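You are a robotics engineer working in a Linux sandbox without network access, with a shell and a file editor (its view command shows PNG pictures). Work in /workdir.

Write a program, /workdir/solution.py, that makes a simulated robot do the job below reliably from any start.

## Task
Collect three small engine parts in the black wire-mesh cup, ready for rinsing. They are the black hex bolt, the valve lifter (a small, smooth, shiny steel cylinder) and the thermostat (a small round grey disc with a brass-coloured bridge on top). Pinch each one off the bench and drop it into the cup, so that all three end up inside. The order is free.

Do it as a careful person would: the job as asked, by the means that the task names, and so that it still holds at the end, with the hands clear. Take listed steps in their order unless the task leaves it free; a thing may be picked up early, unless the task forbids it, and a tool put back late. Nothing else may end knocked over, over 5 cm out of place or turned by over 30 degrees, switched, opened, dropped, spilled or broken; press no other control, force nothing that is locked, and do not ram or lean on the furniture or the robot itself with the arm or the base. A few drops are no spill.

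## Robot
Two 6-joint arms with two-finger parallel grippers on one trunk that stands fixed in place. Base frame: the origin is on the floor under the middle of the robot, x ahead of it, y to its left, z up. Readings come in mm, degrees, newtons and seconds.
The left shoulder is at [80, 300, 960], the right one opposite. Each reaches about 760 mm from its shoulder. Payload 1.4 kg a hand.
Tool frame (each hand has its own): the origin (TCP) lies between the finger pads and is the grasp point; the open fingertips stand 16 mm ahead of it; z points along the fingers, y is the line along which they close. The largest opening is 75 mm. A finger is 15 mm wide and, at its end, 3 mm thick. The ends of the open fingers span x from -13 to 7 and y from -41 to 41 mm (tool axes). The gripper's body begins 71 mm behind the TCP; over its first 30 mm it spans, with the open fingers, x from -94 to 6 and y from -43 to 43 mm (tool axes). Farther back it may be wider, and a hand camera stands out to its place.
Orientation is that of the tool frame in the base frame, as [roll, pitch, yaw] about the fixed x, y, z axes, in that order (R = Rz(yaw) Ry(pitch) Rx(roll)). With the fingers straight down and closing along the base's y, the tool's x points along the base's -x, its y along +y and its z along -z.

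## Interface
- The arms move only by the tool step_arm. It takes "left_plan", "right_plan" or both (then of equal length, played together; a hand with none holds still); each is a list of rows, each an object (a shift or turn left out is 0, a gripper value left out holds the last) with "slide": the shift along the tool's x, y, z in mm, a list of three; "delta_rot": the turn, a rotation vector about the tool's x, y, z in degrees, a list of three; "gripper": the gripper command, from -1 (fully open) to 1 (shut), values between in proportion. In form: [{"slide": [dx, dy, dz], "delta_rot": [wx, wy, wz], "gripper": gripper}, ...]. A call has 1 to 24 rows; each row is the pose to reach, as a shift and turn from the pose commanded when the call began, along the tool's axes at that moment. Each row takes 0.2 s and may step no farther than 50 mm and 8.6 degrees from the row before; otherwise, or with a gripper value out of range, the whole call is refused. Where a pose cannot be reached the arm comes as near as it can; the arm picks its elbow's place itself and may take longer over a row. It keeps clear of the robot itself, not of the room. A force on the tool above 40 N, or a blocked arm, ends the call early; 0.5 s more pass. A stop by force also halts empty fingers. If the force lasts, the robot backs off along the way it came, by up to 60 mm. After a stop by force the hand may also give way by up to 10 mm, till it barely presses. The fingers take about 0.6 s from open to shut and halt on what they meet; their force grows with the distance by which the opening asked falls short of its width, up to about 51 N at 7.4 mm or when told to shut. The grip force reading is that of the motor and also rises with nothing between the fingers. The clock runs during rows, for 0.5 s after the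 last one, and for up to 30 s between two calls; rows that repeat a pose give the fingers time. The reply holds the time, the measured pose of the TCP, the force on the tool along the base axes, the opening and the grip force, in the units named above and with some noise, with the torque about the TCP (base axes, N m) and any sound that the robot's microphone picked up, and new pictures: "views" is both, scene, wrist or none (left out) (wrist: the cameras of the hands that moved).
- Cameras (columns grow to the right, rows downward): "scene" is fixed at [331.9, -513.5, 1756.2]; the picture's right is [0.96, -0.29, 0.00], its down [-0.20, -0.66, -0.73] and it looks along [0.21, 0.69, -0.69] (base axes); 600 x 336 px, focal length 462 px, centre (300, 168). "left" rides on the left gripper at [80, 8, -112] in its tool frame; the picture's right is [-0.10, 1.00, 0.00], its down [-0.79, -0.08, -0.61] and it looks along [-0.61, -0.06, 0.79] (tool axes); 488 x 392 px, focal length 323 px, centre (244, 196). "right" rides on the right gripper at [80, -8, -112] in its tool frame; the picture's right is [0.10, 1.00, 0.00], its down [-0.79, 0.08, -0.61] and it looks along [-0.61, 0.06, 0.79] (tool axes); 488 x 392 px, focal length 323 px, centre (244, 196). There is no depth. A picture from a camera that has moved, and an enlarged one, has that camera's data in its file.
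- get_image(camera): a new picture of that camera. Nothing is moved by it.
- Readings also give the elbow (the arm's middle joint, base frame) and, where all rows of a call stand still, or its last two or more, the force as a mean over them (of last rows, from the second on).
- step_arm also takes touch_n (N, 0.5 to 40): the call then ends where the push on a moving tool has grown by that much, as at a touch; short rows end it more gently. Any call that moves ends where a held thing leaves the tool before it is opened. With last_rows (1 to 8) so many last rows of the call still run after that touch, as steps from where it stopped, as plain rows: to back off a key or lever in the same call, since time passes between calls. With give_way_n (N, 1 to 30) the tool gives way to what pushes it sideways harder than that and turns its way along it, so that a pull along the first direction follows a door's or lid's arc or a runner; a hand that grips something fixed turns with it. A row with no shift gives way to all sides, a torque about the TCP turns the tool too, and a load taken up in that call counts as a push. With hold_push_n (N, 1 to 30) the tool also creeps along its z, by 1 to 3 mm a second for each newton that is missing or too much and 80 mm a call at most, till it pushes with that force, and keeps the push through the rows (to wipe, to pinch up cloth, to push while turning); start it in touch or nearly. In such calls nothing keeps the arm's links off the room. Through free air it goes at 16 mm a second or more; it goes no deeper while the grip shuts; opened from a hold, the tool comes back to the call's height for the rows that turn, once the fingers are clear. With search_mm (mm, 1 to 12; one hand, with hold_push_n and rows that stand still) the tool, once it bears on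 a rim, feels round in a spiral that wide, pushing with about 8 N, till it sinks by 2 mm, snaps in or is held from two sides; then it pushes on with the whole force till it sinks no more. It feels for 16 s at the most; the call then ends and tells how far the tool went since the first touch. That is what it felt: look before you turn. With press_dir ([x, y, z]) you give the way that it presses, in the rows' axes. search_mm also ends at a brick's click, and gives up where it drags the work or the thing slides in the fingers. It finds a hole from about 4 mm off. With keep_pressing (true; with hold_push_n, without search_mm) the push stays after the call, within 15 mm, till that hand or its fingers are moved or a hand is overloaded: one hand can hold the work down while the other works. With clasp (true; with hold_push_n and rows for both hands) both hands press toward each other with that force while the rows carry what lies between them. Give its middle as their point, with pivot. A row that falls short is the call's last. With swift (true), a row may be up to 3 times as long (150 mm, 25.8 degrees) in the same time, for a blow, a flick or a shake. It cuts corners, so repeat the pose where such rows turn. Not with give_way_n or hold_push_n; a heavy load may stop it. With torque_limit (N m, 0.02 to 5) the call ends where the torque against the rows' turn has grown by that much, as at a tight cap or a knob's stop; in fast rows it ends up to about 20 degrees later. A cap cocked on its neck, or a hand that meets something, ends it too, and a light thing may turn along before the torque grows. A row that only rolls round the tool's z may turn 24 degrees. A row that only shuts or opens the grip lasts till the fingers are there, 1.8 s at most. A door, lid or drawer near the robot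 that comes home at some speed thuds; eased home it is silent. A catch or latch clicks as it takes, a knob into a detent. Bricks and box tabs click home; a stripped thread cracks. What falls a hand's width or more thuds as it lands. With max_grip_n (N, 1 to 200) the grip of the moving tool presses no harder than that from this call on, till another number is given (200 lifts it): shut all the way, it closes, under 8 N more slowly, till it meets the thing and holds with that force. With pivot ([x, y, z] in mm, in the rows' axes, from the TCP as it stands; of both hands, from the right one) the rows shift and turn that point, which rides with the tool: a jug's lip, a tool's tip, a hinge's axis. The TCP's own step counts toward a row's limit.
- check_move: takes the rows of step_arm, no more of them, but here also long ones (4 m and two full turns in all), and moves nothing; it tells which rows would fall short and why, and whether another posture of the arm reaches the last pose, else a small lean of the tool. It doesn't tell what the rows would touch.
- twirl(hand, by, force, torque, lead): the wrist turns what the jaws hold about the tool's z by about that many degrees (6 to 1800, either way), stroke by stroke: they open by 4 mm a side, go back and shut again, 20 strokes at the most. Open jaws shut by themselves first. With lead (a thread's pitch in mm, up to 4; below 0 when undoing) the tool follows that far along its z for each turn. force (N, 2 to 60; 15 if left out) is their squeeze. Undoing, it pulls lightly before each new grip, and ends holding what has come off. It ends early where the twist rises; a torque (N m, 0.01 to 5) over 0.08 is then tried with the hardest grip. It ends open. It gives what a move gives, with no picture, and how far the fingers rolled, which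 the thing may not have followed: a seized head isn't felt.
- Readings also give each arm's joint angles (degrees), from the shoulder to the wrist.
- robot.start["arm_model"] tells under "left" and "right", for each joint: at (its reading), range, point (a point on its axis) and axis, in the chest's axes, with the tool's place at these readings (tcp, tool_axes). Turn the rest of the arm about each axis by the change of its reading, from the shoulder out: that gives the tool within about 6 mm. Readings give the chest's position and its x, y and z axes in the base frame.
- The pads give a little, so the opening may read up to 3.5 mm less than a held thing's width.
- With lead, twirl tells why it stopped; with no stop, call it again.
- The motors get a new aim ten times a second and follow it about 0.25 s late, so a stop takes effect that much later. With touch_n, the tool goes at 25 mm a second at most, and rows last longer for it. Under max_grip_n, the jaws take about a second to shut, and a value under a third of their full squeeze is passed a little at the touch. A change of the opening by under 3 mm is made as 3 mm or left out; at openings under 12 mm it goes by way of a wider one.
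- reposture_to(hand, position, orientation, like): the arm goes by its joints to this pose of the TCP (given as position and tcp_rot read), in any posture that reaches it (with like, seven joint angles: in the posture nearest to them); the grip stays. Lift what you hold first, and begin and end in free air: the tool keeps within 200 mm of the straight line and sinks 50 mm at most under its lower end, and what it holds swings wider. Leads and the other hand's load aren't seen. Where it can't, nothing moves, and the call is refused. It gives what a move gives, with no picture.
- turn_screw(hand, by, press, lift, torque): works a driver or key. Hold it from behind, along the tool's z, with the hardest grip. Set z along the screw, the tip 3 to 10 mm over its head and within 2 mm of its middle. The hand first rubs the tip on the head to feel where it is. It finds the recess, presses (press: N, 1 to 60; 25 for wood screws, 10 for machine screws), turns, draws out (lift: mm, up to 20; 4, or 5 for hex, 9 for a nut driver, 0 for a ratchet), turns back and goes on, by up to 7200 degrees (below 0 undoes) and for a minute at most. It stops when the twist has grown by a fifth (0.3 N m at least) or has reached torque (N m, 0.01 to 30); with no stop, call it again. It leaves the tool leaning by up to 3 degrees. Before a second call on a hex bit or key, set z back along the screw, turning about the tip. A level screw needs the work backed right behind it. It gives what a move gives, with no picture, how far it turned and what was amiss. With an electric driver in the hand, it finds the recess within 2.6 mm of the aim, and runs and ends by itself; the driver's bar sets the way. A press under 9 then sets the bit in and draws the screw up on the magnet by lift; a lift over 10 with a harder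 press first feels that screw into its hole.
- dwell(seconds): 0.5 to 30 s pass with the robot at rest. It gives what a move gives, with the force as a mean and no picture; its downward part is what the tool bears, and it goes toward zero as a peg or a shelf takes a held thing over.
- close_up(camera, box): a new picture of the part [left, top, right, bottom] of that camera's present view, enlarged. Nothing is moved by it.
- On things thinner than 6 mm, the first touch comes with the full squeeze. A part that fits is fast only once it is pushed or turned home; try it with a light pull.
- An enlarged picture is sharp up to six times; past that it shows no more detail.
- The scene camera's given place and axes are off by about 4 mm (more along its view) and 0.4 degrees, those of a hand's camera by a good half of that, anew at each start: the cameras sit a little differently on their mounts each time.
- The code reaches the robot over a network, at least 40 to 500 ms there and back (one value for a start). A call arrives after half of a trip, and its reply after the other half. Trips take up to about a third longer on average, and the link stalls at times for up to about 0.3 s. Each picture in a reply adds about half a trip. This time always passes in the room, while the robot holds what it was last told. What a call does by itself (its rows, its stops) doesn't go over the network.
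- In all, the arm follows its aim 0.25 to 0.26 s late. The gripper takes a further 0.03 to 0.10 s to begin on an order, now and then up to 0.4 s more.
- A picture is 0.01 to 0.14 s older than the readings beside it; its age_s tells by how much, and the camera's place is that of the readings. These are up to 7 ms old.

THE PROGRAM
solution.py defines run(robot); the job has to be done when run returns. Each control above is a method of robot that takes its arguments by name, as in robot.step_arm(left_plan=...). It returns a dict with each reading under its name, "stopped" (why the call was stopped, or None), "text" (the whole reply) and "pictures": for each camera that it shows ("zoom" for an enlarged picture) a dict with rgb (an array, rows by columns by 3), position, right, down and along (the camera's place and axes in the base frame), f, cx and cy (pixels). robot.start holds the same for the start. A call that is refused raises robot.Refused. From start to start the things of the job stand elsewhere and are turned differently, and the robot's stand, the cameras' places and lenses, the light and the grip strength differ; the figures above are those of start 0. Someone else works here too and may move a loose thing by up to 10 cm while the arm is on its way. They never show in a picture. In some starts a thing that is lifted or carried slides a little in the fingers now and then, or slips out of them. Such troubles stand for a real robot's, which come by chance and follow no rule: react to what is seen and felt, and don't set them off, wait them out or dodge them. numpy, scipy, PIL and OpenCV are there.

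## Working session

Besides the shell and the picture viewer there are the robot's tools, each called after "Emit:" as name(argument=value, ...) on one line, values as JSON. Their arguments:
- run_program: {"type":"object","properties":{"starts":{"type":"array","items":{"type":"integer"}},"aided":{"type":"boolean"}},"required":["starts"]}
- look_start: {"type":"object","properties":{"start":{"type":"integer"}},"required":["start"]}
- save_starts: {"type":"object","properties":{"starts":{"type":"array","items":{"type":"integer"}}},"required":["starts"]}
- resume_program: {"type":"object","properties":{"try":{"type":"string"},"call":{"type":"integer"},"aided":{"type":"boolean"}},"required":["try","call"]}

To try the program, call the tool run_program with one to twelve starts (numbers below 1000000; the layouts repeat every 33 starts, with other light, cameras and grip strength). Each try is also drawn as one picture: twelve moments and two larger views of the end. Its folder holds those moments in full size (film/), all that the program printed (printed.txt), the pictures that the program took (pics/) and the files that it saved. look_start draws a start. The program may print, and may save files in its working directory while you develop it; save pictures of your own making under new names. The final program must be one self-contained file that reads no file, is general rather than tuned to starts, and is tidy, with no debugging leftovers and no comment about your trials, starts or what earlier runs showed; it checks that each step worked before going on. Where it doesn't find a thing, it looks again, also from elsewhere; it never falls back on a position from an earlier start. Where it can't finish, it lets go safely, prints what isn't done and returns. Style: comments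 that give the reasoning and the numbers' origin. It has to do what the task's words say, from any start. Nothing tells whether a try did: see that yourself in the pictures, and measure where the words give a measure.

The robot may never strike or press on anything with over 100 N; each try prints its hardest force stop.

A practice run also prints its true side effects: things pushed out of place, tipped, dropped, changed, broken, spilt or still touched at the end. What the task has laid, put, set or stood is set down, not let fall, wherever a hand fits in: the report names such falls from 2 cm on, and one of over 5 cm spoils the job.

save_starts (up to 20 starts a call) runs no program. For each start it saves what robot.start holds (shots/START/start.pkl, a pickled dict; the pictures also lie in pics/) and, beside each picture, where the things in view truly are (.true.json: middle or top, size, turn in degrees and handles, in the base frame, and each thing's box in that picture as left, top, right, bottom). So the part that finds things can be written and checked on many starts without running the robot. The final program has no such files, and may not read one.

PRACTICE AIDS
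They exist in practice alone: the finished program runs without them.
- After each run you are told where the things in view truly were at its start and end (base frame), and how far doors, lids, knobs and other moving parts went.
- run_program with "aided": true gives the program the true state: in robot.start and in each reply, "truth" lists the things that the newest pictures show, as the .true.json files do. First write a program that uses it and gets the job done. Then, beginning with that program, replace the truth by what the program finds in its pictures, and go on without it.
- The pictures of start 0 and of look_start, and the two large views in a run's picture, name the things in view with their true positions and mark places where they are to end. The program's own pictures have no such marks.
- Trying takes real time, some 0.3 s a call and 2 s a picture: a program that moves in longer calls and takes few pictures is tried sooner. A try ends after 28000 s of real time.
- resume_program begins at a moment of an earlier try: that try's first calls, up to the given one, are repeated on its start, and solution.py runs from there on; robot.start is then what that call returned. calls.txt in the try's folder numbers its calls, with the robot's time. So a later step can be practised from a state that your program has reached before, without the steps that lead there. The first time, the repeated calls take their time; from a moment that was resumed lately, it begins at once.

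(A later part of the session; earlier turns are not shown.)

View /workdir/dev/a.png

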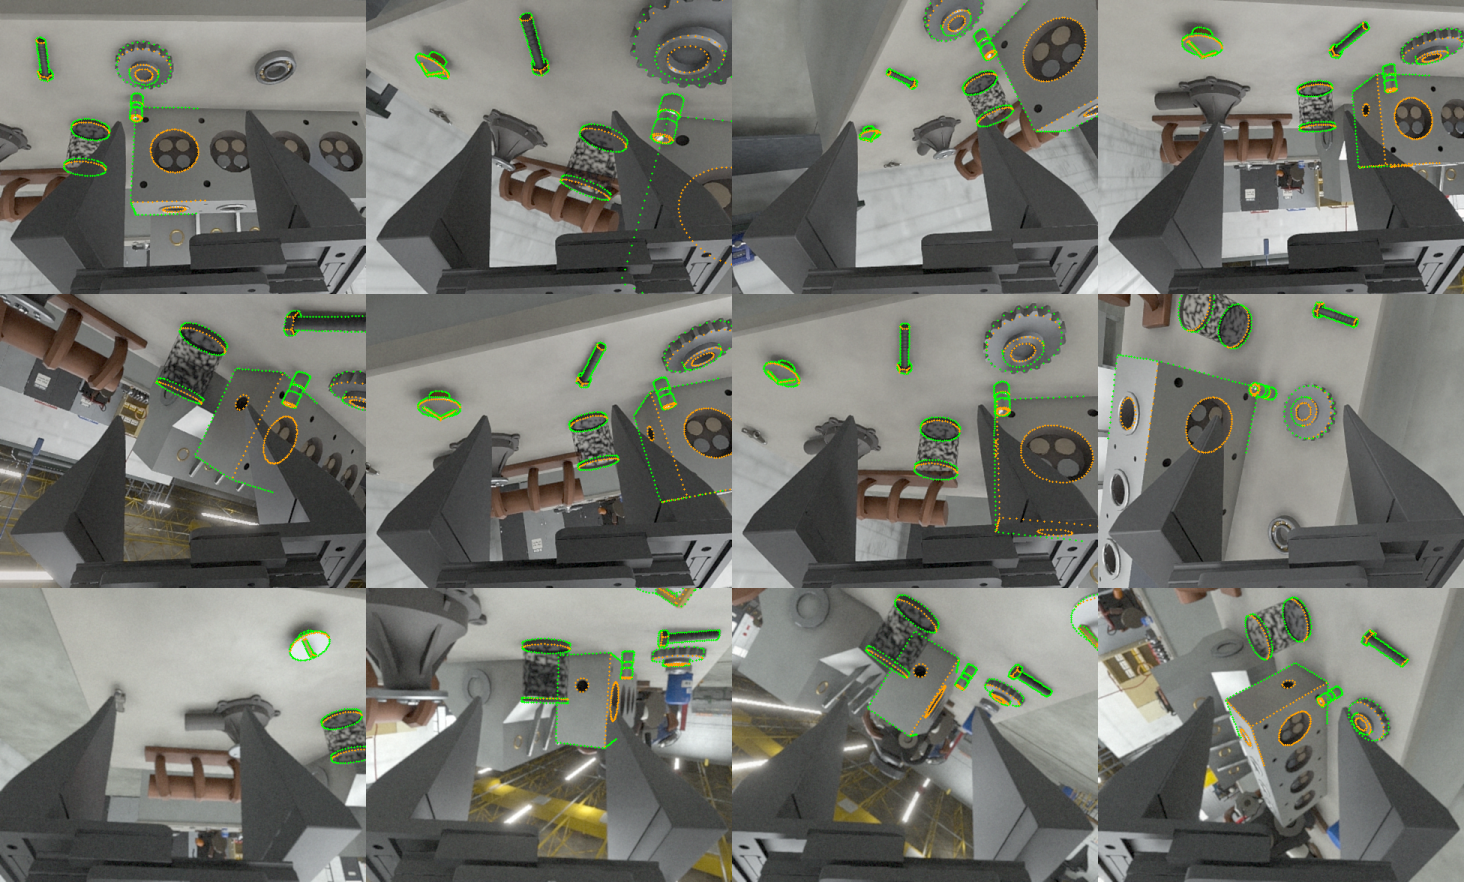

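```bash
cd /workdir && ls . src dev runs && wc -l src/* && cat src/10_geometry.py src/20_shapes.py src/25_kinds.py
```

```text
.:
dev
pics
runs
shots
solution.py
src
start0

dev:
a.png
b.png
base.py
e1.py
e2.py
e3.py
e4.py
err.pkl
fitlib.py
kin0.py
lib.py
log.py
mont.py
ov.py
ov0.png
ov12.png
ov18.png
ov6.png
t1.py
t2.py
t3.py
t4.py
t5.py
t6.py
t7.py

runs:
003_start0
004_start0
005_start0
006_start1
006_start14
006_start17
006_start18
006_start20
006_start27
006_start31
006_start4

src:
10_geometry.py
20_shapes.py
25_kinds.py
30_vision.py
40_kinematics.py
   30 src/10_geometry.py
   61 src/20_shapes.py
   62 src/25_kinds.py
  182 src/30_vision.py
  108 src/40_kinematics.py
  443 total
from collections import namedtuple

import cv2
import numpy as np
from scipy.spatial.transform import Rotation

UP = np.array([0.0, 0.0, 1.0])


def euler(axes, degrees):
    return Rotation.from_euler(axes, degrees, degrees=True).as_matrix()


def turn(rotvec):
    return Rotation.from_rotvec(rotvec, degrees=True).as_matrix()


def rotvec(matrix):
    return Rotation.from_matrix(matrix).as_rotvec(degrees=True)


def unit(v):
    return v / (np.linalg.norm(v, axis=-1, keepdims=True) + 1e-12)


def grid(*axes):
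    """Every combination of the given values, one to a row."""
    return np.stack(np.meshgrid(*axes, indexing="ij"), -1).reshape(-1, len(axes)).astype(float)


# -------------------------------------------------------------------- shapes
# Light and colour cast vary and steel mirrors its surroundings, so things are
# recognised by their outlines. An edge sample is a row of 13 numbers: its
# place, its direction, the normals of its two faces, and whether it is sharp.


def circle(radius, z, corners=32):
    a = (np.arange(corners) + 0.5) * 2 * np.pi / corners
    return np.c_[radius * np.cos(a), radius * np.sin(a), np.full(corners, z)]


def prism(low, high, spacing=2.5, solid=True):
    """The convex piece between two polygons, as (edge samples, planes of its faces)."""
    n = len(low)
    on = np.vstack([low, low[0], high[0]])
    normals = unit(np.vstack([np.cross(np.roll(low, -1, 0) - low, high - low),
                              np.cross(*np.diff(low[:3], axis=0)), np.cross(*np.diff(high[:3], axis=0))]))
    normals *= np.sign(((on - (low + high).mean(0) / 2) * normals).sum(1))[:, None]
    samples = []
    for i in range(n):
        j = (i + 1) % n
        for a, b, other, sharp in ((low[i], low[j], n, True), (high[i], high[j], n + 1, True),
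                                   (low[j], high[j], j, n <= 6)):
            count = max(1, round(np.linalg.norm(b - a) / spacing))
            samples += [np.r_[a + (b - a) * s, unit(b - a), normals[i], normals[other], sharp]
                        for s in (np.arange(count) + 0.5) / count]
    return np.array(samples), np.c_[normals, (normals * on).sum(1)] if solid else None


def cylinder(radius, z0, z1, corners=32, **how):
    return prism(circle(radius, z0, corners), circle(radius, z1, corners), **how)


def mark(radius, centre, normal=UP, count=24):
    """A circle on a face, such as the mouth of a hole."""
    axes = Rotation.align_vectors([normal], [UP])[0].as_matrix()
    spokes, normals = circle(1, 0, count) @ axes.T, np.tile(normal, (count, 1))
    return np.c_[centre + radius * spokes, np.cross(normal, spokes), normals, normals, np.ones(count)], None


class Shape:
    def __init__(self, *pieces):
        self.samples = np.vstack([samples for samples, _ in pieces])
        self.solids = [planes for _, planes in pieces if planes is not None]

    def visible(self, eye):
        """The edge samples seen from a point, and weights: silhouettes show more surely than creases."""
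        s = self.samples
        first, second = (((eye - s[:, :3]) * s[:, k:k + 3]).sum(1) > 0 for k in (6, 9))
        index = np.flatnonzero((first != second) | (first & (s[:, 12] > 0)))
        for planes in self.solids:
            # Clip the sight lines by the piece, shrunk so that it hides none of its own edges.
            near = s[index, :3] @ planes[:, :3].T - planes[:, 3] + 0.2
            far = planes[:, :3] @ eye - planes[:, 3] + 0.2
            crossing = near / (near - far + 1e-12)
            enter = np.where(near > 0, np.where(far > 0, 9, crossing), 0).max(1)
            leave = np.where((far > 0) & (near <= 0), crossing, 1).min(1)
            index = index[enter >= leave]
        return index, np.where(first != second, 1.0, 0.5)[index]


def bridge_bar(side):
    """Half of the thermostat's bridge: a 5 x 3 mm bar that rises 14.4 mm over 20.4 mm."""
    foot = np.array([[-0.8, -2.5, -1.2], [-0.8, 2.5, -1.2], [0.8, 2.5, 1.2], [0.8, -2.5, 1.2]])
    return prism((foot + [20.4, 0, 1.8]) * [side, 1, 1], foot * [0, 1, 1.47] + [0, 0, 16.2])


def pump_shape():
    spout = [circle(19, x, 16) @ euler("y", 90).T - 15 * UP for x in (62, 135)]
    return Shape(cylinder(70, -45, -37, spacing=7), cylinder(36, 35, 41, spacing=3), prism(*spout, spacing=5))


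def head_shape():
    """One end of the cylinder head: x runs out of its end face, -y out of its chambers."""
    foot = np.array([[60.0, -55, -95], [60, 55, -95], [-420, 55, -95], [-420, -55, -95]])
    samples, planes = prism(foot, foot + 190 * UP, spacing=8)
    return Shape((samples[samples[:, 0] > -70], planes), mark(14, [60, 0, -33], [1, 0, 0], 12),
                 mark(21, [-15, 0, 97]), mark(44, [-15, -55, 0], [0, -1, 0], 70))


# `rests` are the ways a thing lies, the usual one first, as (tilt about its x
# and y, height of its origin over the bench, headings to try). `pixel` is the
# mm to a pixel at which it is sought; the headings are spaced so that none
# leaves the outline more than two such pixels out. `blocks` is the room it
# takes up: (offset along its heading, half length, half width, rounding, top
# over its origin). All sizes are measured on the things, in mm.
Kind = namedtuple("Kind", "shape rests pixel blocks")
KINDS = {
    "lifter": Kind(Shape(cylinder(10.5, -24, -4.5), cylinder(9.3, -4.5, 6.5), cylinder(10.5, 6.5, 24),
                         mark(7.8, 24 * UP)),
                   [((0, 0), 24, [0]), ((0, 90), 10.5, range(0, 360, 10))], 0.9, None),
    "bolt": Kind(Shape(cylinder(10.6, -34, -26.4, 6), cylinder(5.7, -27, 34, 16)),
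                 [((0, 93.5), 7.5, range(0, 360, 10)), ((0, 0), 34, [0, 20, 40])], 1.5, None),
    "thermostat": Kind(Shape(cylinder(13, -18.5, -1), cylinder(26.2, -1.5, 1.5), bridge_bar(1), bridge_bar(-1)),
                       [((0, 0), 18.5, range(0, 180, 15))], 1.3, None),
    "cup": Kind(Shape(cylinder(40.4, -49, -41, 48, solid=False, spacing=5),
                      cylinder(40.7, 42, 48.7, 48, solid=False, spacing=5)),
                [((0, 0), 49, [0])], 1.5, [(0, 0, 0, 41, 49)]),
    "gear": Kind(Shape(cylinder(41, -12, 2, spacing=8), cylinder(22, 1, 12, spacing=4), mark(13, 12 * UP)),
                 [((0, 0), 12, [0])], 1.8, [(0, 0, 0, 44, 2), (0, 0, 0, 22, 12)]),
    "pump": Kind(pump_shape(), [((0, 0), 45, range(0, 360, 8))], 3.0,
                 [(0, 0, 0, 80, -35), (0, 0, 0, 60, -5), (0, 0, 0, 40, 48), (90, 45, 20, 0, 5)]),
    "head": Kind(head_shape(), [((0, 0), 95, range(0, 360, 8))], 3.5, [(-180, 240, 55, 0, 97)]),
}


class Thing:
    """A thing of one of the kinds, at a pose in the base frame."""

    def __init__(self, name, place, axes, score=0.0):
        self.name, self.place, self.axes, self.score = name, np.array(place, float), axes, score
        self.shape = KINDS[name].shape

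    def moved(self, rotation, shift):
        return Thing(self.name, rotation @ self.place + shift, rotation @ self.axes, self.score)

    def outline(self, eye):
        """Points, directions and weights of the edges seen from a point."""
        index, weights = self.shape.visible((eye - self.place) @ self.axes)
        s = self.shape.samples[index]
        return s[:, :3] @ self.axes.T + self.place, s[:, 3:6] @ self.axes.T, weights
```

```bash
cd /workdir && cat src/30_vision.py src/40_kinematics.py
```

```text
# -------------------------------------------------------------------- vision

# Pictures are compared in log brightness, where an edge is as strong in shade
# as in light. Grain gives slopes of about 0.004 a pixel; from three times
# that an edge counts, and a stronger one counts little more.
EDGE_SLOPE = 0.012


class View:
    """A picture with its camera. The rows of `axes` are the picture's right, down and along."""

    def __init__(self, picture):
        self.rgb = np.ascontiguousarray(picture["rgb"])
        self.eye = np.array(picture["position"], float)
        self.axes = Rotation.from_matrix([picture[k] for k in ("right", "down", "along")]).as_matrix()
        self.focal = float(picture["f"])
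        self.centre = np.array([picture["cx"], picture["cy"]]) - 0.5  # to array indices
        self.log = np.log(self.rgb.astype(np.float32) + 20)
        self.clear = np.ones(self.rgb.shape[:2], np.float32)  # 0 where the hand is in the way

    def project(self, points):
        local = (points - self.eye) @ self.axes.T
        return self.centre + self.focal * local[..., :2] / np.maximum(local[..., 2:], 1e-3)

    def rays(self, pixels):
        flat = (np.atleast_2d(pixels) - self.centre) / self.focal
        return unit(np.c_[flat, np.ones(len(flat))] @ self.axes)

    def sees(self, points):
        return sample(self.clear, self.project(np.atleast_2d(points)), cv2.BORDER_CONSTANT) > 0.99


def sample(image, pixels, border=cv2.BORDER_REPLICATE):
    maps = np.clip(pixels, -1e4, 1e4).astype(np.float32).reshape(len(pixels), -1, 2)
    values = cv2.remap(image, maps, None, cv2.INTER_LINEAR, borderMode=border)
    return values.reshape(pixels.shape[:-1] + image.shape[2:])


def edge_field(log):
    """Each pixel's edge as (cos, sin) of twice its angle, so that clutter sums to nothing."""
    smooth = cv2.GaussianBlur(log, (0, 0), 0.9)
    gx, gy = (cv2.Sobel(smooth, cv2.CV_32F, dx, 1 - dx, scale=1 / 8) for dx in (1, 0))
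    xx, yy, xy = ((a * b) @ np.full(3, 1 / 3, np.float32) for a, b in ((gx, gx), (gy, gy), (gx, gy)))
    return np.dstack([xx - yy, 2 * xy]) / (xx + yy + np.float32(EDGE_SLOPE ** 2))[..., None]


def doubled(normals):
    return np.c_[normals[:, 0] ** 2 - normals[:, 1] ** 2, 2 * normals[:, 0] * normals[:, 1]]


def drawn(project, points, directions):
    """Where edge samples fall in a picture, and their normals there."""
    pixels = project(points)
    return pixels, unit(project(points + 0.1 * directions) - pixels)[:, ::-1] * [1, -1]


def search(view, name, rest, level, wanted, keep=5):
    """The best matches for a thing lying on a level, at places where wanted(place, slack) holds.

    The picture is cut into cells of 6 degrees, each redrawn as if looked at
    squarely. All cells at one slope then share their templates, and scale
    varies by only a few per cent within a cell.
    """
    kind, (tilt, height, headings), cell = KINDS[name], rest, 6.0
    radius = int(1.15 * np.linalg.norm(kind.shape.samples[:, :3], axis=1).max() / kind.pixel) + 2
    matches = []
    for slope in np.arange(9, 90, cell):
        distance = (view.eye[2] - level - height) / np.sin(np.radians(slope))
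        if distance < 90:
            continue
        focal = distance / kind.pixel
        half = int(focal * np.radians(cell) * 0.55) + 2
        side = 2 * (half + radius) + 1
        ahead = (euler("y", slope) @ [[0, 0, 1], [-1, 0, 0], [0, -1, 0]]).T
        to_ray = np.array([[1, 0, -half - radius], [0, 1, -half - radius], [0, 0, focal]]) / focal
        to_pixel = np.array([[view.focal, 0, view.centre[0]], [0, view.focal, view.centre[1]], [0, 0, 1]])
        templates = None
        count = int(360 / cell * np.cos(np.radians(slope - cell / 2))) + 1
        for swing in euler("z", np.arange(count)[:, None] * 360 / count):
            axes = ahead @ swing.T
            probes = view.eye + (grid([-half, 0, half], [-half, 0, half], [focal]) * kind.pixel) @ axes
            if not (wanted(probes[4], 1.3 * half * kind.pixel / np.sin(np.radians(slope)))
                    and view.sees(probes).any()):
                continue
            if templates is None:
                poses = [euler("xyz", [*tilt, heading]) for heading in headings]
                templates = [template(Thing(name, distance * UP, ahead @ pose), focal, radius) for pose in poses]
                source = cv2.GaussianBlur(view.log, (0, 0), 0.01 + 0.4 * max(view.focal / focal - 1, 0))
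            patch, clear = (cv2.warpPerspective(image, to_pixel @ view.axes @ axes.T @ to_ray, (side, side),
                                                flags=cv2.INTER_LINEAR | cv2.WARP_INVERSE_MAP, borderMode=border)
                            for image, border in ((source, cv2.BORDER_REPLICATE), (view.clear, cv2.BORDER_CONSTANT)))
            field = edge_field(patch) * clear[..., None]
            peaks = [cv2.minMaxLoc(cv2.matchTemplate(field, t, cv2.TM_CCORR)) for t in templates]
            best = int(np.argmax([peak[1] for peak in peaks]))
            _, score, _, (u, v) = peaks[best]
            ray = axes.T @ to_ray @ [u + radius, v + radius, 1]
            place = view.eye + ray * (level + height - view.eye[2]) / ray[2]
            if wanted(place, 0):
                matches.append(Thing(name, place, swing @ poses[best], score))
    return distinct(matches)[:keep]


def template(thing, focal, radius):
    """The edge field of a thing that is given in a camera's own frame, on its axis."""
    points, directions, weights = thing.outline(np.zeros(3))
    pixels, normals = drawn(lambda p: focal * p[:, :2] / p[:, 2:], points, directions)
    u, v = np.clip(np.rint(pixels).astype(int) + radius, 0, 2 * radius).T
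    field = np.zeros((2 * radius + 1, 2 * radius + 1, 2), np.float32)
    np.add.at(field, (v, u), doubled(normals) * weights[:, None] / weights.sum())
    return field


def distinct(things):
    """Best first, without those that are only a poorer match of the same thing."""
    kept = []
    for thing in sorted(things, key=lambda t: -t.score):
        if all(np.linalg.norm(thing.place - other.place) > 8 for other in kept):
            kept.append(thing)
    return kept


def nearest_edges(smooth, pixels, normals, span):
    """How far along each normal the likeliest edge lies, within span pixels, and its strength."""
    steps = np.arange(-round(2 * span) - 2, round(2 * span) + 3) / 2
    lines = pixels[:, None] + normals[:, None] * steps[:, None]
    profile = sum(sample(smooth, lines + k * normals[:, None, ::-1] * [1, -1]) for k in (-1.5, 0, 1.5)) / 3
    slope = np.sqrt(((profile[:, 2:] - profile[:, :-2]) ** 2).mean(2))
    before, at, after, steps = slope[:, :-2], slope[:, 1:-1], slope[:, 2:], steps[2:-2]
    # Beside a strong edge, the ripples of its shadow are not to win by being nearer.
    floor = np.maximum(1.5 * EDGE_SLOPE, 0.4 * at.max(1, keepdims=True))
    strength = at ** 2 / (at ** 2 + floor ** 2) * ((at >= before) & (at > after))
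    best = np.arange(len(pixels)), np.argmax(strength * np.exp(-(steps / span) ** 2), 1)
    vertex = 0.25 * (before - after)[best] / ((before - 2 * at + after)[best] - 1e-9)
    return steps[best[1]] + np.clip(vertex, -0.5, 0.5), strength[best]


def align(view, things, pivot, doubt, spans=(4, 4, 3, 2, 2, 1.5)):
    """The rigid motion (rotation, shift) that lays the things' outlines on the picture's edges.

    `doubt` holds how large it may be expected to be: three shifts in mm and
    three turns about the pivot in degrees.
    """
    smooth = cv2.GaussianBlur(view.log, (0, 0), 0.7)
    prior, x = 1 / np.array(doubt, float) ** 2, np.zeros(6)

    def motion(x):
        rotation = turn(x[3:])
        return rotation, pivot + x[:3] - rotation @ pivot

    for span in spans:
        outlines = [thing.moved(*motion(x)).outline(view.eye) for thing in things]
        points, directions, weights = (np.concatenate(part) for part in zip(*outlines))
        pixels, normals = drawn(view.project, points, directions)
        offsets, strength = nearest_edges(smooth, pixels, normals, span)
        weights = weights * strength * view.sees(points)
        nudges = [*np.eye(3), *(np.radians(np.cross(axis, points - pivot - x[:3])) for axis in np.eye(3))]
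        slopes = np.stack([((view.project(points + 0.01 * n) - pixels) * normals).sum(1) / 0.01 for n in nudges], 1)
        step = np.zeros(6)
        for scale in (span, span / 2, span / 3, span / 3):
            w = weights / (1 + ((offsets - slopes @ step) / scale) ** 2)
            step = np.linalg.solve(slopes.T @ (slopes * w[:, None]) + np.diag(prior),
                                   slopes.T @ (w * offsets) - prior * x)
        x += step
    return motion(x)


def support(view, thing):
    """The share of a thing's outline that the picture shows, with the edge in place and in line.

    What lies outside the picture or behind the hand is left out, up to 40 %.
    """
    points, directions, weights = thing.outline(view.eye)
    pixels, normals = drawn(view.project, points, directions)
    offsets, strength = nearest_edges(cv2.GaussianBlur(view.log, (0, 0), 0.7), pixels, normals, 3)
    in_line = (sample(edge_field(view.log), pixels) * doubled(normals)).sum(1)
    # The shapes leave out chamfers and the thread, about 0.5 mm.
    slack = np.hypot(0.8, 0.4 * KINDS[thing.name].pixel * view.focal / np.linalg.norm(thing.place - view.eye))
    shown = weights * view.sees(points)
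    found = (abs(offsets) < slack) & (strength > 0.1) & (in_line > 0.25)
    return (shown * found).sum() / max(shown.sum(), 0.6 * weights.sum())


# ---------------------------------------------------------------- kinematics
# A posture is six angles: swing about the upright, shoulder, elbow, wrist
# pitch, wrist yaw and roll. Lengths and ranges are those of arm_model, which
# is the same for both arms but for signs.

SHOULDER = {"left": np.array([60.0, 300, 960]), "right": np.array([60.0, -300, 960])}
SHOULDER_OFFSET, UPPER_ARM, WRIST_LINK = 20.0, 264.0, 74.0
FOREARM, FOREARM_CRANK = np.hypot(245, 60), np.degrees(np.arctan2(60, 245))
WRIST_TO_TCP = np.array([44.0, 0, 166.3])
TOOL_LEVEL = euler("y", 90)  # fingers ahead, camera underneath
# The ranges less about 3 degrees, which the friction allowance may use up.
# The elbow stays 9 degrees short of straight, which costs 1.6 mm of reach.
LOWEST = np.array([-140, -85, FOREARM_CRANK + 9, -85, -85, -115])
HIGHEST = np.array([140, 115, 140, 85, 85, 115])


def frames(hand, q):
    """For postures q: the TCP, the tool's axes, and the elbow, wrist and wrist's axes."""
    q = np.atleast_2d(q)
    swing = euler("z", q[:, :1])
    slope = q[:, 1:2] + q[:, 2:3] - 90
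    elbow = SHOULDER[hand] + swing @ [SHOULDER_OFFSET, 0, 0] + swing @ euler("y", q[:, 1:2]) @ [0, 0, UPPER_ARM]
    wrist = elbow + swing @ euler("y", slope - FOREARM_CRANK) @ [FOREARM, 0, 0]
    link = swing @ euler("y", slope + q[:, 3:4])
    axes = link @ euler("ZX", q[:, 4:6]) @ TOOL_LEVEL
    return wrist + link @ [WRIST_LINK, 0, 0] + axes @ WRIST_TO_TCP, axes, elbow, wrist, link


def pose_of(hand, q):
    tcp, axes = frames(hand, q)[:2]
    return tcp[0], axes[0]


def postures(hand, tcp, axes):
    """The elbow-up postures for these tool poses, and which of them the arm can take."""
    axes = np.reshape(axes, (-1, 3, 3))
    centre = tcp - axes @ WRIST_TO_TCP - SHOULDER[hand]
    swing = np.degrees(np.arctan2(centre[:, 1], centre[:, 0]))
    m = euler("z", -swing[:, None]) @ axes @ TOOL_LEVEL.T
    pitch = np.arctan2(-m[:, 2, 0], m[:, 0, 0])
    yaw = np.arcsin(np.clip(m[:, 1, 0], -1, 1))
    roll = np.arctan2(-m[:, 1, 2], m[:, 1, 1])
    out = np.hypot(centre[:, 0], centre[:, 1]) - SHOULDER_OFFSET - WRIST_LINK * np.cos(pitch)
    up = centre[:, 2] + WRIST_LINK * np.sin(pitch)
    span = np.hypot(out, up)

    def corner(a, b, opposite):
        return np.degrees(np.arccos(np.clip((a * a + b * b - opposite ** 2) / (2 * a * b), -1, 1)))

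    shoulder = 90 - np.degrees(np.arctan2(up, out)) - corner(UPPER_ARM, span, FOREARM)
    elbow = 180 - corner(UPPER_ARM, FOREARM, span) + FOREARM_CRANK
    q = np.stack([swing, shoulder, elbow, np.degrees(pitch) - shoulder - elbow + 90,
                  np.degrees(yaw), np.degrees(roll)], 1)
    return q, ((q >= LOWEST) & (q <= HIGHEST)).all(1)


def tool_axes(hand, point, lean_yaw_roll):
    """Tool axes at a point: leaning outward from straight down, then yawed and rolled."""
    a = np.atleast_2d(lean_yaw_roll) * [-1.0, 1, 1] + [90, 0, 0]
    away = point - SHOULDER[hand]
    return euler("z", np.degrees(np.arctan2(away[1], away[0]))) @ euler("YZX", a) @ TOOL_LEVEL


def hand_balls(hand, opening):
    """The hand as balls (x, y, z, radius) in the tool frame, the fingers' first.

    The outline is from the gripper's given spans and from side and top views.
    """
    balls = []
    # Along a finger: z, x of its slanting back, and its thickness.
    for z, back, thick in ((14.5, -7, 3), (5, -15, 5), (-7, -26, 9), (-22, -40, 14),
                           (-38, -56, 20), (-58, -94, 30)):
        r = thick / 2
        for x in np.linspace(6 - r, back + r, 2 + int(-back / 22)):
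            balls += [(x, side * (opening / 2 + r), z, r) for side in (-1, 1)]
    balls += [(x, y, -80, 10) for x, y in grid([-85, -58, -30, -3], [-34, -11, 11, 34])]
    balls += [(-82, 0, -102, 18)] + [(-44, 0, z, 31) for z in (-110, -140, -170)]
    side = 9 * np.sign(SHOULDER[hand][1])
    balls += [(x, side, -121, 7) for x in (0, 20, 40, 60)] + [(88, side, -121, 16)]
    return np.array(balls, float)


def arm_balls(hand, q, tool_balls):
    """Centres (posture, ball, xyz) and radii of the hand, the wrist's motors and the forearm."""
    tcp, axes, elbow, wrist, link = frames(hand, q)
    centres = tcp[:, None] + tool_balls[:, :3] @ axes.transpose(0, 2, 1)
    links = [wrist + link @ [WRIST_LINK, 0, 62], wrist + link @ [30, 0, 20]]
    links += [wrist + (elbow - wrist) * s for s in (0, 0.2, 0.4, 0.7, 1)]
    return np.concatenate([centres, np.stack(links, 1)], 1), np.r_[tool_balls[:, 3], [42] * len(links)]


def distance_to(blocks, points):
    """Distance from points to the nearest block: an upright prism with a rounded oblong foot.

    A block is (x, y, yaw, half length, half width, rounding, z of its top).
    """
    nearest = np.full(points.shape[:-1], 1e3)
    for x, y, yaw, length, width, rounding, top in blocks:
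        c, s = np.cos(np.radians(yaw)), np.sin(np.radians(yaw))
        dx, dy = points[..., 0] - x, points[..., 1] - y
        a, b = abs(c * dx + s * dy) - length, abs(c * dy - s * dx) - width
        flat = np.hypot(np.maximum(a, 0), np.maximum(b, 0)) + np.minimum(np.maximum(a, b), 0) - rounding
        above = points[..., 2] - top
        gap = np.hypot(np.maximum(flat, 0), np.maximum(above, 0)) + np.minimum(np.maximum(flat, above), 0)
        nearest = np.minimum(nearest, gap)
    return nearest
```

```bash
cd /workdir && cat dev/lib.py dev/log.py dev/e4.py dev/t6.py dev/t7.py dev/mont.py
```

```text
import sys,glob,pickle,time
sys.path.insert(0,'/workdir/dev')
from mont import mont
for f in sorted(glob.glob('/workdir/src/*.py')):exec(compile(open(f).read(),f,'exec'))
np.set_printoptions(precision=1,suppress=True,linewidth=190)
NAME={'hex bolt':'bolt','gummed valve lifter':'lifter','thermostat':'thermostat','pen pot':'cup','timing gear':'gear','water pump':'pump','twin-cam head':'head'}
def true_pose(o):
    k=NAME[o['name']];R=euler('z',o['yaw']);t=np.array(o['centre'][:2]+[o['foot_top_z'][0]])
    t=t+R@{'bolt':[0,0,7.5],'lifter':[0,0,24],'thermostat':[0,0,18.5],'cup':[0,0,49],'gear':[0,0,12],'pump':[-29,3,45],'head':[180,-10,95]}[k]
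    if k=='bolt':R=R@euler('y',93.5)
    return k,R,t
def overlay(v,items,k=1):
    im=cv2.resize((255*(v.rgb[...,::-1]/255)**.65).astype(np.uint8),None,fx=k,fy=k,interpolation=cv2.INTER_CUBIC);U=[]
    for n,R,t in items:
        i,w=KINDS[n].shape.visible(R.T@(v.eye-t));U.append((v.project(KINDS[n].shape.samples[i,:3]@R.T+t)+.5)*k-.5)
        for u,o in zip(np.clip(U[-1],-9999,9999),w):cv2.circle(im,(round(u[0]),round(u[1])),1,(0,255,0) if o==1 else (0,160,255),-1)
    return im,U
def crop(im,U,size=300,pad=15):
    m=(U.min(0)+U.max(0))/2;h=int((U.max(0)-U.min(0)).max()+2*pad)
    return cv2.resize(cv2.getRectSubPix(im,(h,h),m.tolist()),(size,size),interpolation=cv2.INTER_AREA)
def mosaic9(L):
    Z=[r['pictures']['zoom'] for n,k,r in L if n=='close_up'][:9]
    return View({**Z[0],'rgb':np.vstack([np.hstack([z['rgb'] for z in Z[j:j+3]]) for j in (0,3,6)])})
import pickle
class Log:
    def __init__(s,robot):
        s.robot=robot; s.log=[('start',{},robot.start)]; s.last=robot.start; s.Refused=robot.Refused; s.start=robot.start
    def __getattr__(s,n):
        def f(**k):
            r=getattr(s.robot,n)(**k); s.log.append((n,k,r))
            if 'left_position' in r: s.last=r
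            return r
        return f
    def save(s): pickle.dump(s.log,open('log.pkl','wb'))
def run(robot):
    rb=Log(robot)
    try:
        T={o['name']:o for o in robot.start['truth']};Q={};C={}
        def read(h):return np.array(rb.last[h+'_position']),euler('xyz',rb.last[h+'_tcp_rot'])
        def move(h,q,**k):
            p0,R0=pose_of(h,Q[h]);n=2
            while 1:
                s=np.linspace(0,1,n+1)[:,None];p,R=frames(h,Q[h]+(q-Q[h])*s)[:2]
                if np.linalg.norm(np.diff(p,axis=0),axis=1).max()<46 and np.linalg.norm(rotvec(R[:-1].transpose(0,2,1)@R[1:]),axis=1).max()<7.5:break
                n+=1
            if n>12: move(h,(q+Q[h])/2);return move(h,q,**k)
            rows=[{'slide':(R0.T@(a-p0)).tolist(),'delta_rot':rotvec(R0.T@b).tolist()} for a,b in zip(p[1:],R[1:])]
            r=rb.step_arm(**{h+'_plan':rows+rows[-1:]*(2 if k else 0)},**k);Q[h]=q
            for o in r['truth']:T[o['name']]=o
            if r['stopped'] or 'reach' in r['text']:print('PROBLEM',r['stopped'],[v for k,v in r.items() if 'reach' in k]);raise SystemError
        for h in SHOULDER:
            p,R=read(h);Q[h]=postures(h,p,R)[0][0]
            move(h,postures(h,np.r_[p[:2],1010],R)[0][0])
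            p=SHOULDER[h]+euler('z',Q[h][0])@[330,0,160];R=tool_axes(h,p,[28,0,0])[0]
            move(h,postures(h,p,R)[0][0])
            rb.reposture_to(hand=h,position=p.tolist(),orientation=Rotation.from_matrix(R).as_euler('xyz',degrees=True).tolist(),like=rb.last[h+'_joint angles'])
            q=Q[h].copy();q[0]=85*np.sign(SHOULDER[h][1]);move(h,q);C[h]=q
        rb.get_image(camera='scene')
        for j in range(3):
            for i in range(3):
                for o in rb.close_up(camera='scene',box=[200*i,112*j,200*i+200,112*j+112])['truth']:T[o['name']]=o
        c=robot.start['pictures']['scene']
        for n in ('hex bolt','gummed valve lifter','thermostat','pen pot'):
            d=T[n]['centre']-c['position'];z=d@c['along'];u=300+c['f']*(d@c['right'])/z;v=168+c['f']*(d@c['down'])/z
            w=75 if n=='pen pot' else 50;u=int(np.clip(u,w,600-w));v=int(np.clip(v,w*.56,336-w*.56))
            rb.close_up(camera='scene',box=[u-w,v-int(w*.56),u+w,v+int(w*.56)])
        rng=np.random.default_rng(int(abs(c['position'][0])*10))
        P=np.array([T[n]['centre'] for n in ('hex bolt','gummed valve lifter','thermostat','pen pot')]);H=T['pen pot']['foot_top_z'][0]
        for h in SHOULDER:
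            if np.linalg.norm(P-SHOULDER[h],axis=1).min()>720:continue
            q=C[h].copy();q[0]=0;move(h,q,views='wrist')
            c=robot.start['pictures'][h];p0=np.array(robot.start[h+'_position']);R0=euler('xyz',robot.start[h+'_tcp_rot'])
            A=np.array([c['right'],c['down'],c['along']])@R0;e=R0.T@(c['position']-p0)
            qs=rng.uniform([-70,-5,25,15,-45,-110],[70,50,100,85,45,110],(60000,6));p,R=frames(h,qs)[:2]
            X=(np.einsum('nji,nkj->nki',R,P[None]-p[:,None])-e)@A.T;u=X[...,0]/X[...,2]*323;v=X[...,1]/X[...,2]*323
            seen=((X[...,2]>100)&(X[...,2]<560)&(abs(u)<205)&(v>-165)&(v<-50)).sum(1)
            ok=np.where((seen>=min(3,seen.max()))&(p[:,2]<1150)&(np.linalg.norm((p-SHOULDER[h])[:,:2],axis=1)>310))[0];k=0
            for i in ok:
                B=[(*o['centre'][:2],o['yaw'],o['size'][0]/2,o['size'][1]/2,0,o['foot_top_z'][1]+10) for o in T.values()]
                cc,r=arm_balls(h,Q[h]+(qs[i]-Q[h])*np.linspace(0,1,20)[:,None],hand_balls(h,75))
                c2,r=arm_balls(h,q+(qs[i]-q)*np.linspace(0,1,20)[:,None],hand_balls(h,75));cc=np.vstack([cc,c2])
                if (np.minimum(distance_to(B,cc),cc[...,2]-H)-r).min()>35:
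                    move(h,qs[i],views='wrist');k+=1
                    if k==NV:break
            move(h,q);move(h,C[h])
    except SystemError: pass
    finally: rb.log.append(('truth',T,{'pictures':{}}));rb.save()
NV=7
exec(open('dev/lib.py').read())
def reach(p,s):return p[0]>200-s and min(np.hypot(*(p-S)[:2]) for S in SHOULDER.values())<860+s
for d in sorted(glob.glob('runs/006_*')):
    L=pickle.load(open(d+'/log.pkl','rb'));T=L[-1][1];v=mosaic9(L);print(d)
    for o in T.values():
        if o['name'] not in NAME:continue
        n,R,t=true_pose(o);t0=time.time()
        C=search(v,n,KINDS[n].rests[0],900,reach,4);s=''
        for c in C:
            c=c.moved(*align(v,[c],c.place,[15,15,8,.5,.5,8]));e=np.linalg.norm(c.place-t)
            s+=' %s%.2f/%.2f'%('*' if e<30 else ' ',c.score,support(v,c))
        print('  ',n.ljust(10),'%.1fs'%(time.time()-t0),s)
exec(open('dev/lib.py').read())
def mask(v,h,r):
    p=np.array(r[h+'_position']);R=euler('xyz',r[h+'_tcp_rot']);w=r[h+'_grip_width']/2
    for s in (-1,1):
        P=np.array([[x,s*(w+y),z] for z,back,th in ((18,-7,3),(-58,-94,32),(-80,-94,32)) for x in (8,back) for y in (-2,th+2)])
        cv2.fillConvexPoly(v.clear,cv2.convexHull(v.project(P@R.T+p).astype(np.int32)),0)
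    cv2.fillConvexPoly(v.clear,cv2.convexHull(v.project(grid([-94,8],[-45,45],[-60,-80])@R.T+p).astype(np.int32)),0)
def register(v,things,pivot):
    P,D,W=(np.concatenate(x) for x in zip(*[t.outline(v.eye) for t in things]))
    uv,n=drawn(v.project,P,D);k=(abs(uv-v.centre)<v.centre+20).all(1);P,D,W=P[k][::2],D[k][::2],W[k][::2]
    F=edge_field(cv2.pyrDown(v.log))*cv2.pyrDown(v.clear)[...,None];best=(-9,)
    G=grid(np.arange(-8,8,.4),np.arange(-8,8,.4),[0])
    for roll in np.arange(-7,7.1,1):
        Rs=turn((G+[0,0,roll])@v.axes);U=v.project((P-v.eye)@Rs.transpose(0,2,1)+v.eye)
        R0=turn(roll*v.axes[2]);n=drawn(v.project,(P-v.eye)@R0.T+v.eye,D@R0.T)[1]
        S=(sample(F,U/2,cv2.BORDER_CONSTANT)*doubled(n)).sum(2)@W/W.sum()
        if S.max()>best[0]:best=(S.max(),Rs[S.argmax()])
    R1=best[1];t1=v.eye-R1@v.eye
    R2,t2=align(v,[t.moved(R1,t1) for t in things],pivot,[15]*3+[3]*3,(8,8,6,6,4,4,3,2,2,1.5,1.5))
    return R2@R1,R2@t1+t2,best[0]
out=[];ims=[]
for d in sorted(glob.glob('runs/006_*')):
    L=pickle.load(open(d+'/log.pkl','rb'));T=L[-1][1]
    things=[Thing(n,t,R) for n,R,t in (true_pose(o) for o in T.values() if o['name'] in NAME) if n not in('pump',)]
    for n,k,r in L:
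        if n=='step_arm' and r['pictures']:
            h=list(r['pictures'])[0];v=View(r['pictures'][h]);mask(v,h,r);p=np.array(r[h+'_position']);Rt=euler('xyz',r[h+'_tcp_rot'])
            R,t,s=register(v,things,p);su=[support(v,x.moved(R,t)) for x in things]
            q=postures(h,p,Rt)[0][0];A=euler('z',q[0]);dp=R.T@(p-t)-p;dw=rotvec(R.T);ok=sum(x>.55 for x in su)
            out.append((d[14:],h,q,dp,dw,ok))
            if d[14:] in('4','31') and ok>=3:print(d[14:],h[0],q.round(),'dp',dp@A,'dw arm',dw@A,'tool',dw@Rt,ok)
            if d[14:]=='31':ims.append(overlay(v,[(x.name,R@x.axes,R@x.place+t) for x in things])[0])
pickle.dump(out,open('dev/err.pkl','wb'));mont(ims[:12],4,'dev/a.png',.75)
import sys,cv2,numpy as np,os
def mont(ims,cols,out,scale=1,labels=None):
    h=max(i.shape[0] for i in ims);w=max(i.shape[1] for i in ims)
    rows=-(-len(ims)//cols);M=np.zeros((rows*h,cols*w,3),np.uint8)
    for k,i in enumerate(ims):
        y,x=k//cols*h,k%cols*w;M[y:y+i.shape[0],x:x+i.shape[1]]=i
        if labels: cv2.putText(M,str(labels[k]),(x+4,y+int(16/scale)),0,0.5/scale,(0,255,255),max(1,int(1/scale)))
    if scale!=1:M=cv2.resize(M,None,fx=scale,fy=scale,interpolation=cv2.INTER_AREA)
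    cv2.imwrite(out,M)
if __name__=='__main__':
    fs=sys.argv[4:]
    mont([cv2.imread(f) for f in fs],int(sys.argv[2]),sys.argv[1],float(sys.argv[3]),[os.path.basename(f)[:-4] for f in fs])
```

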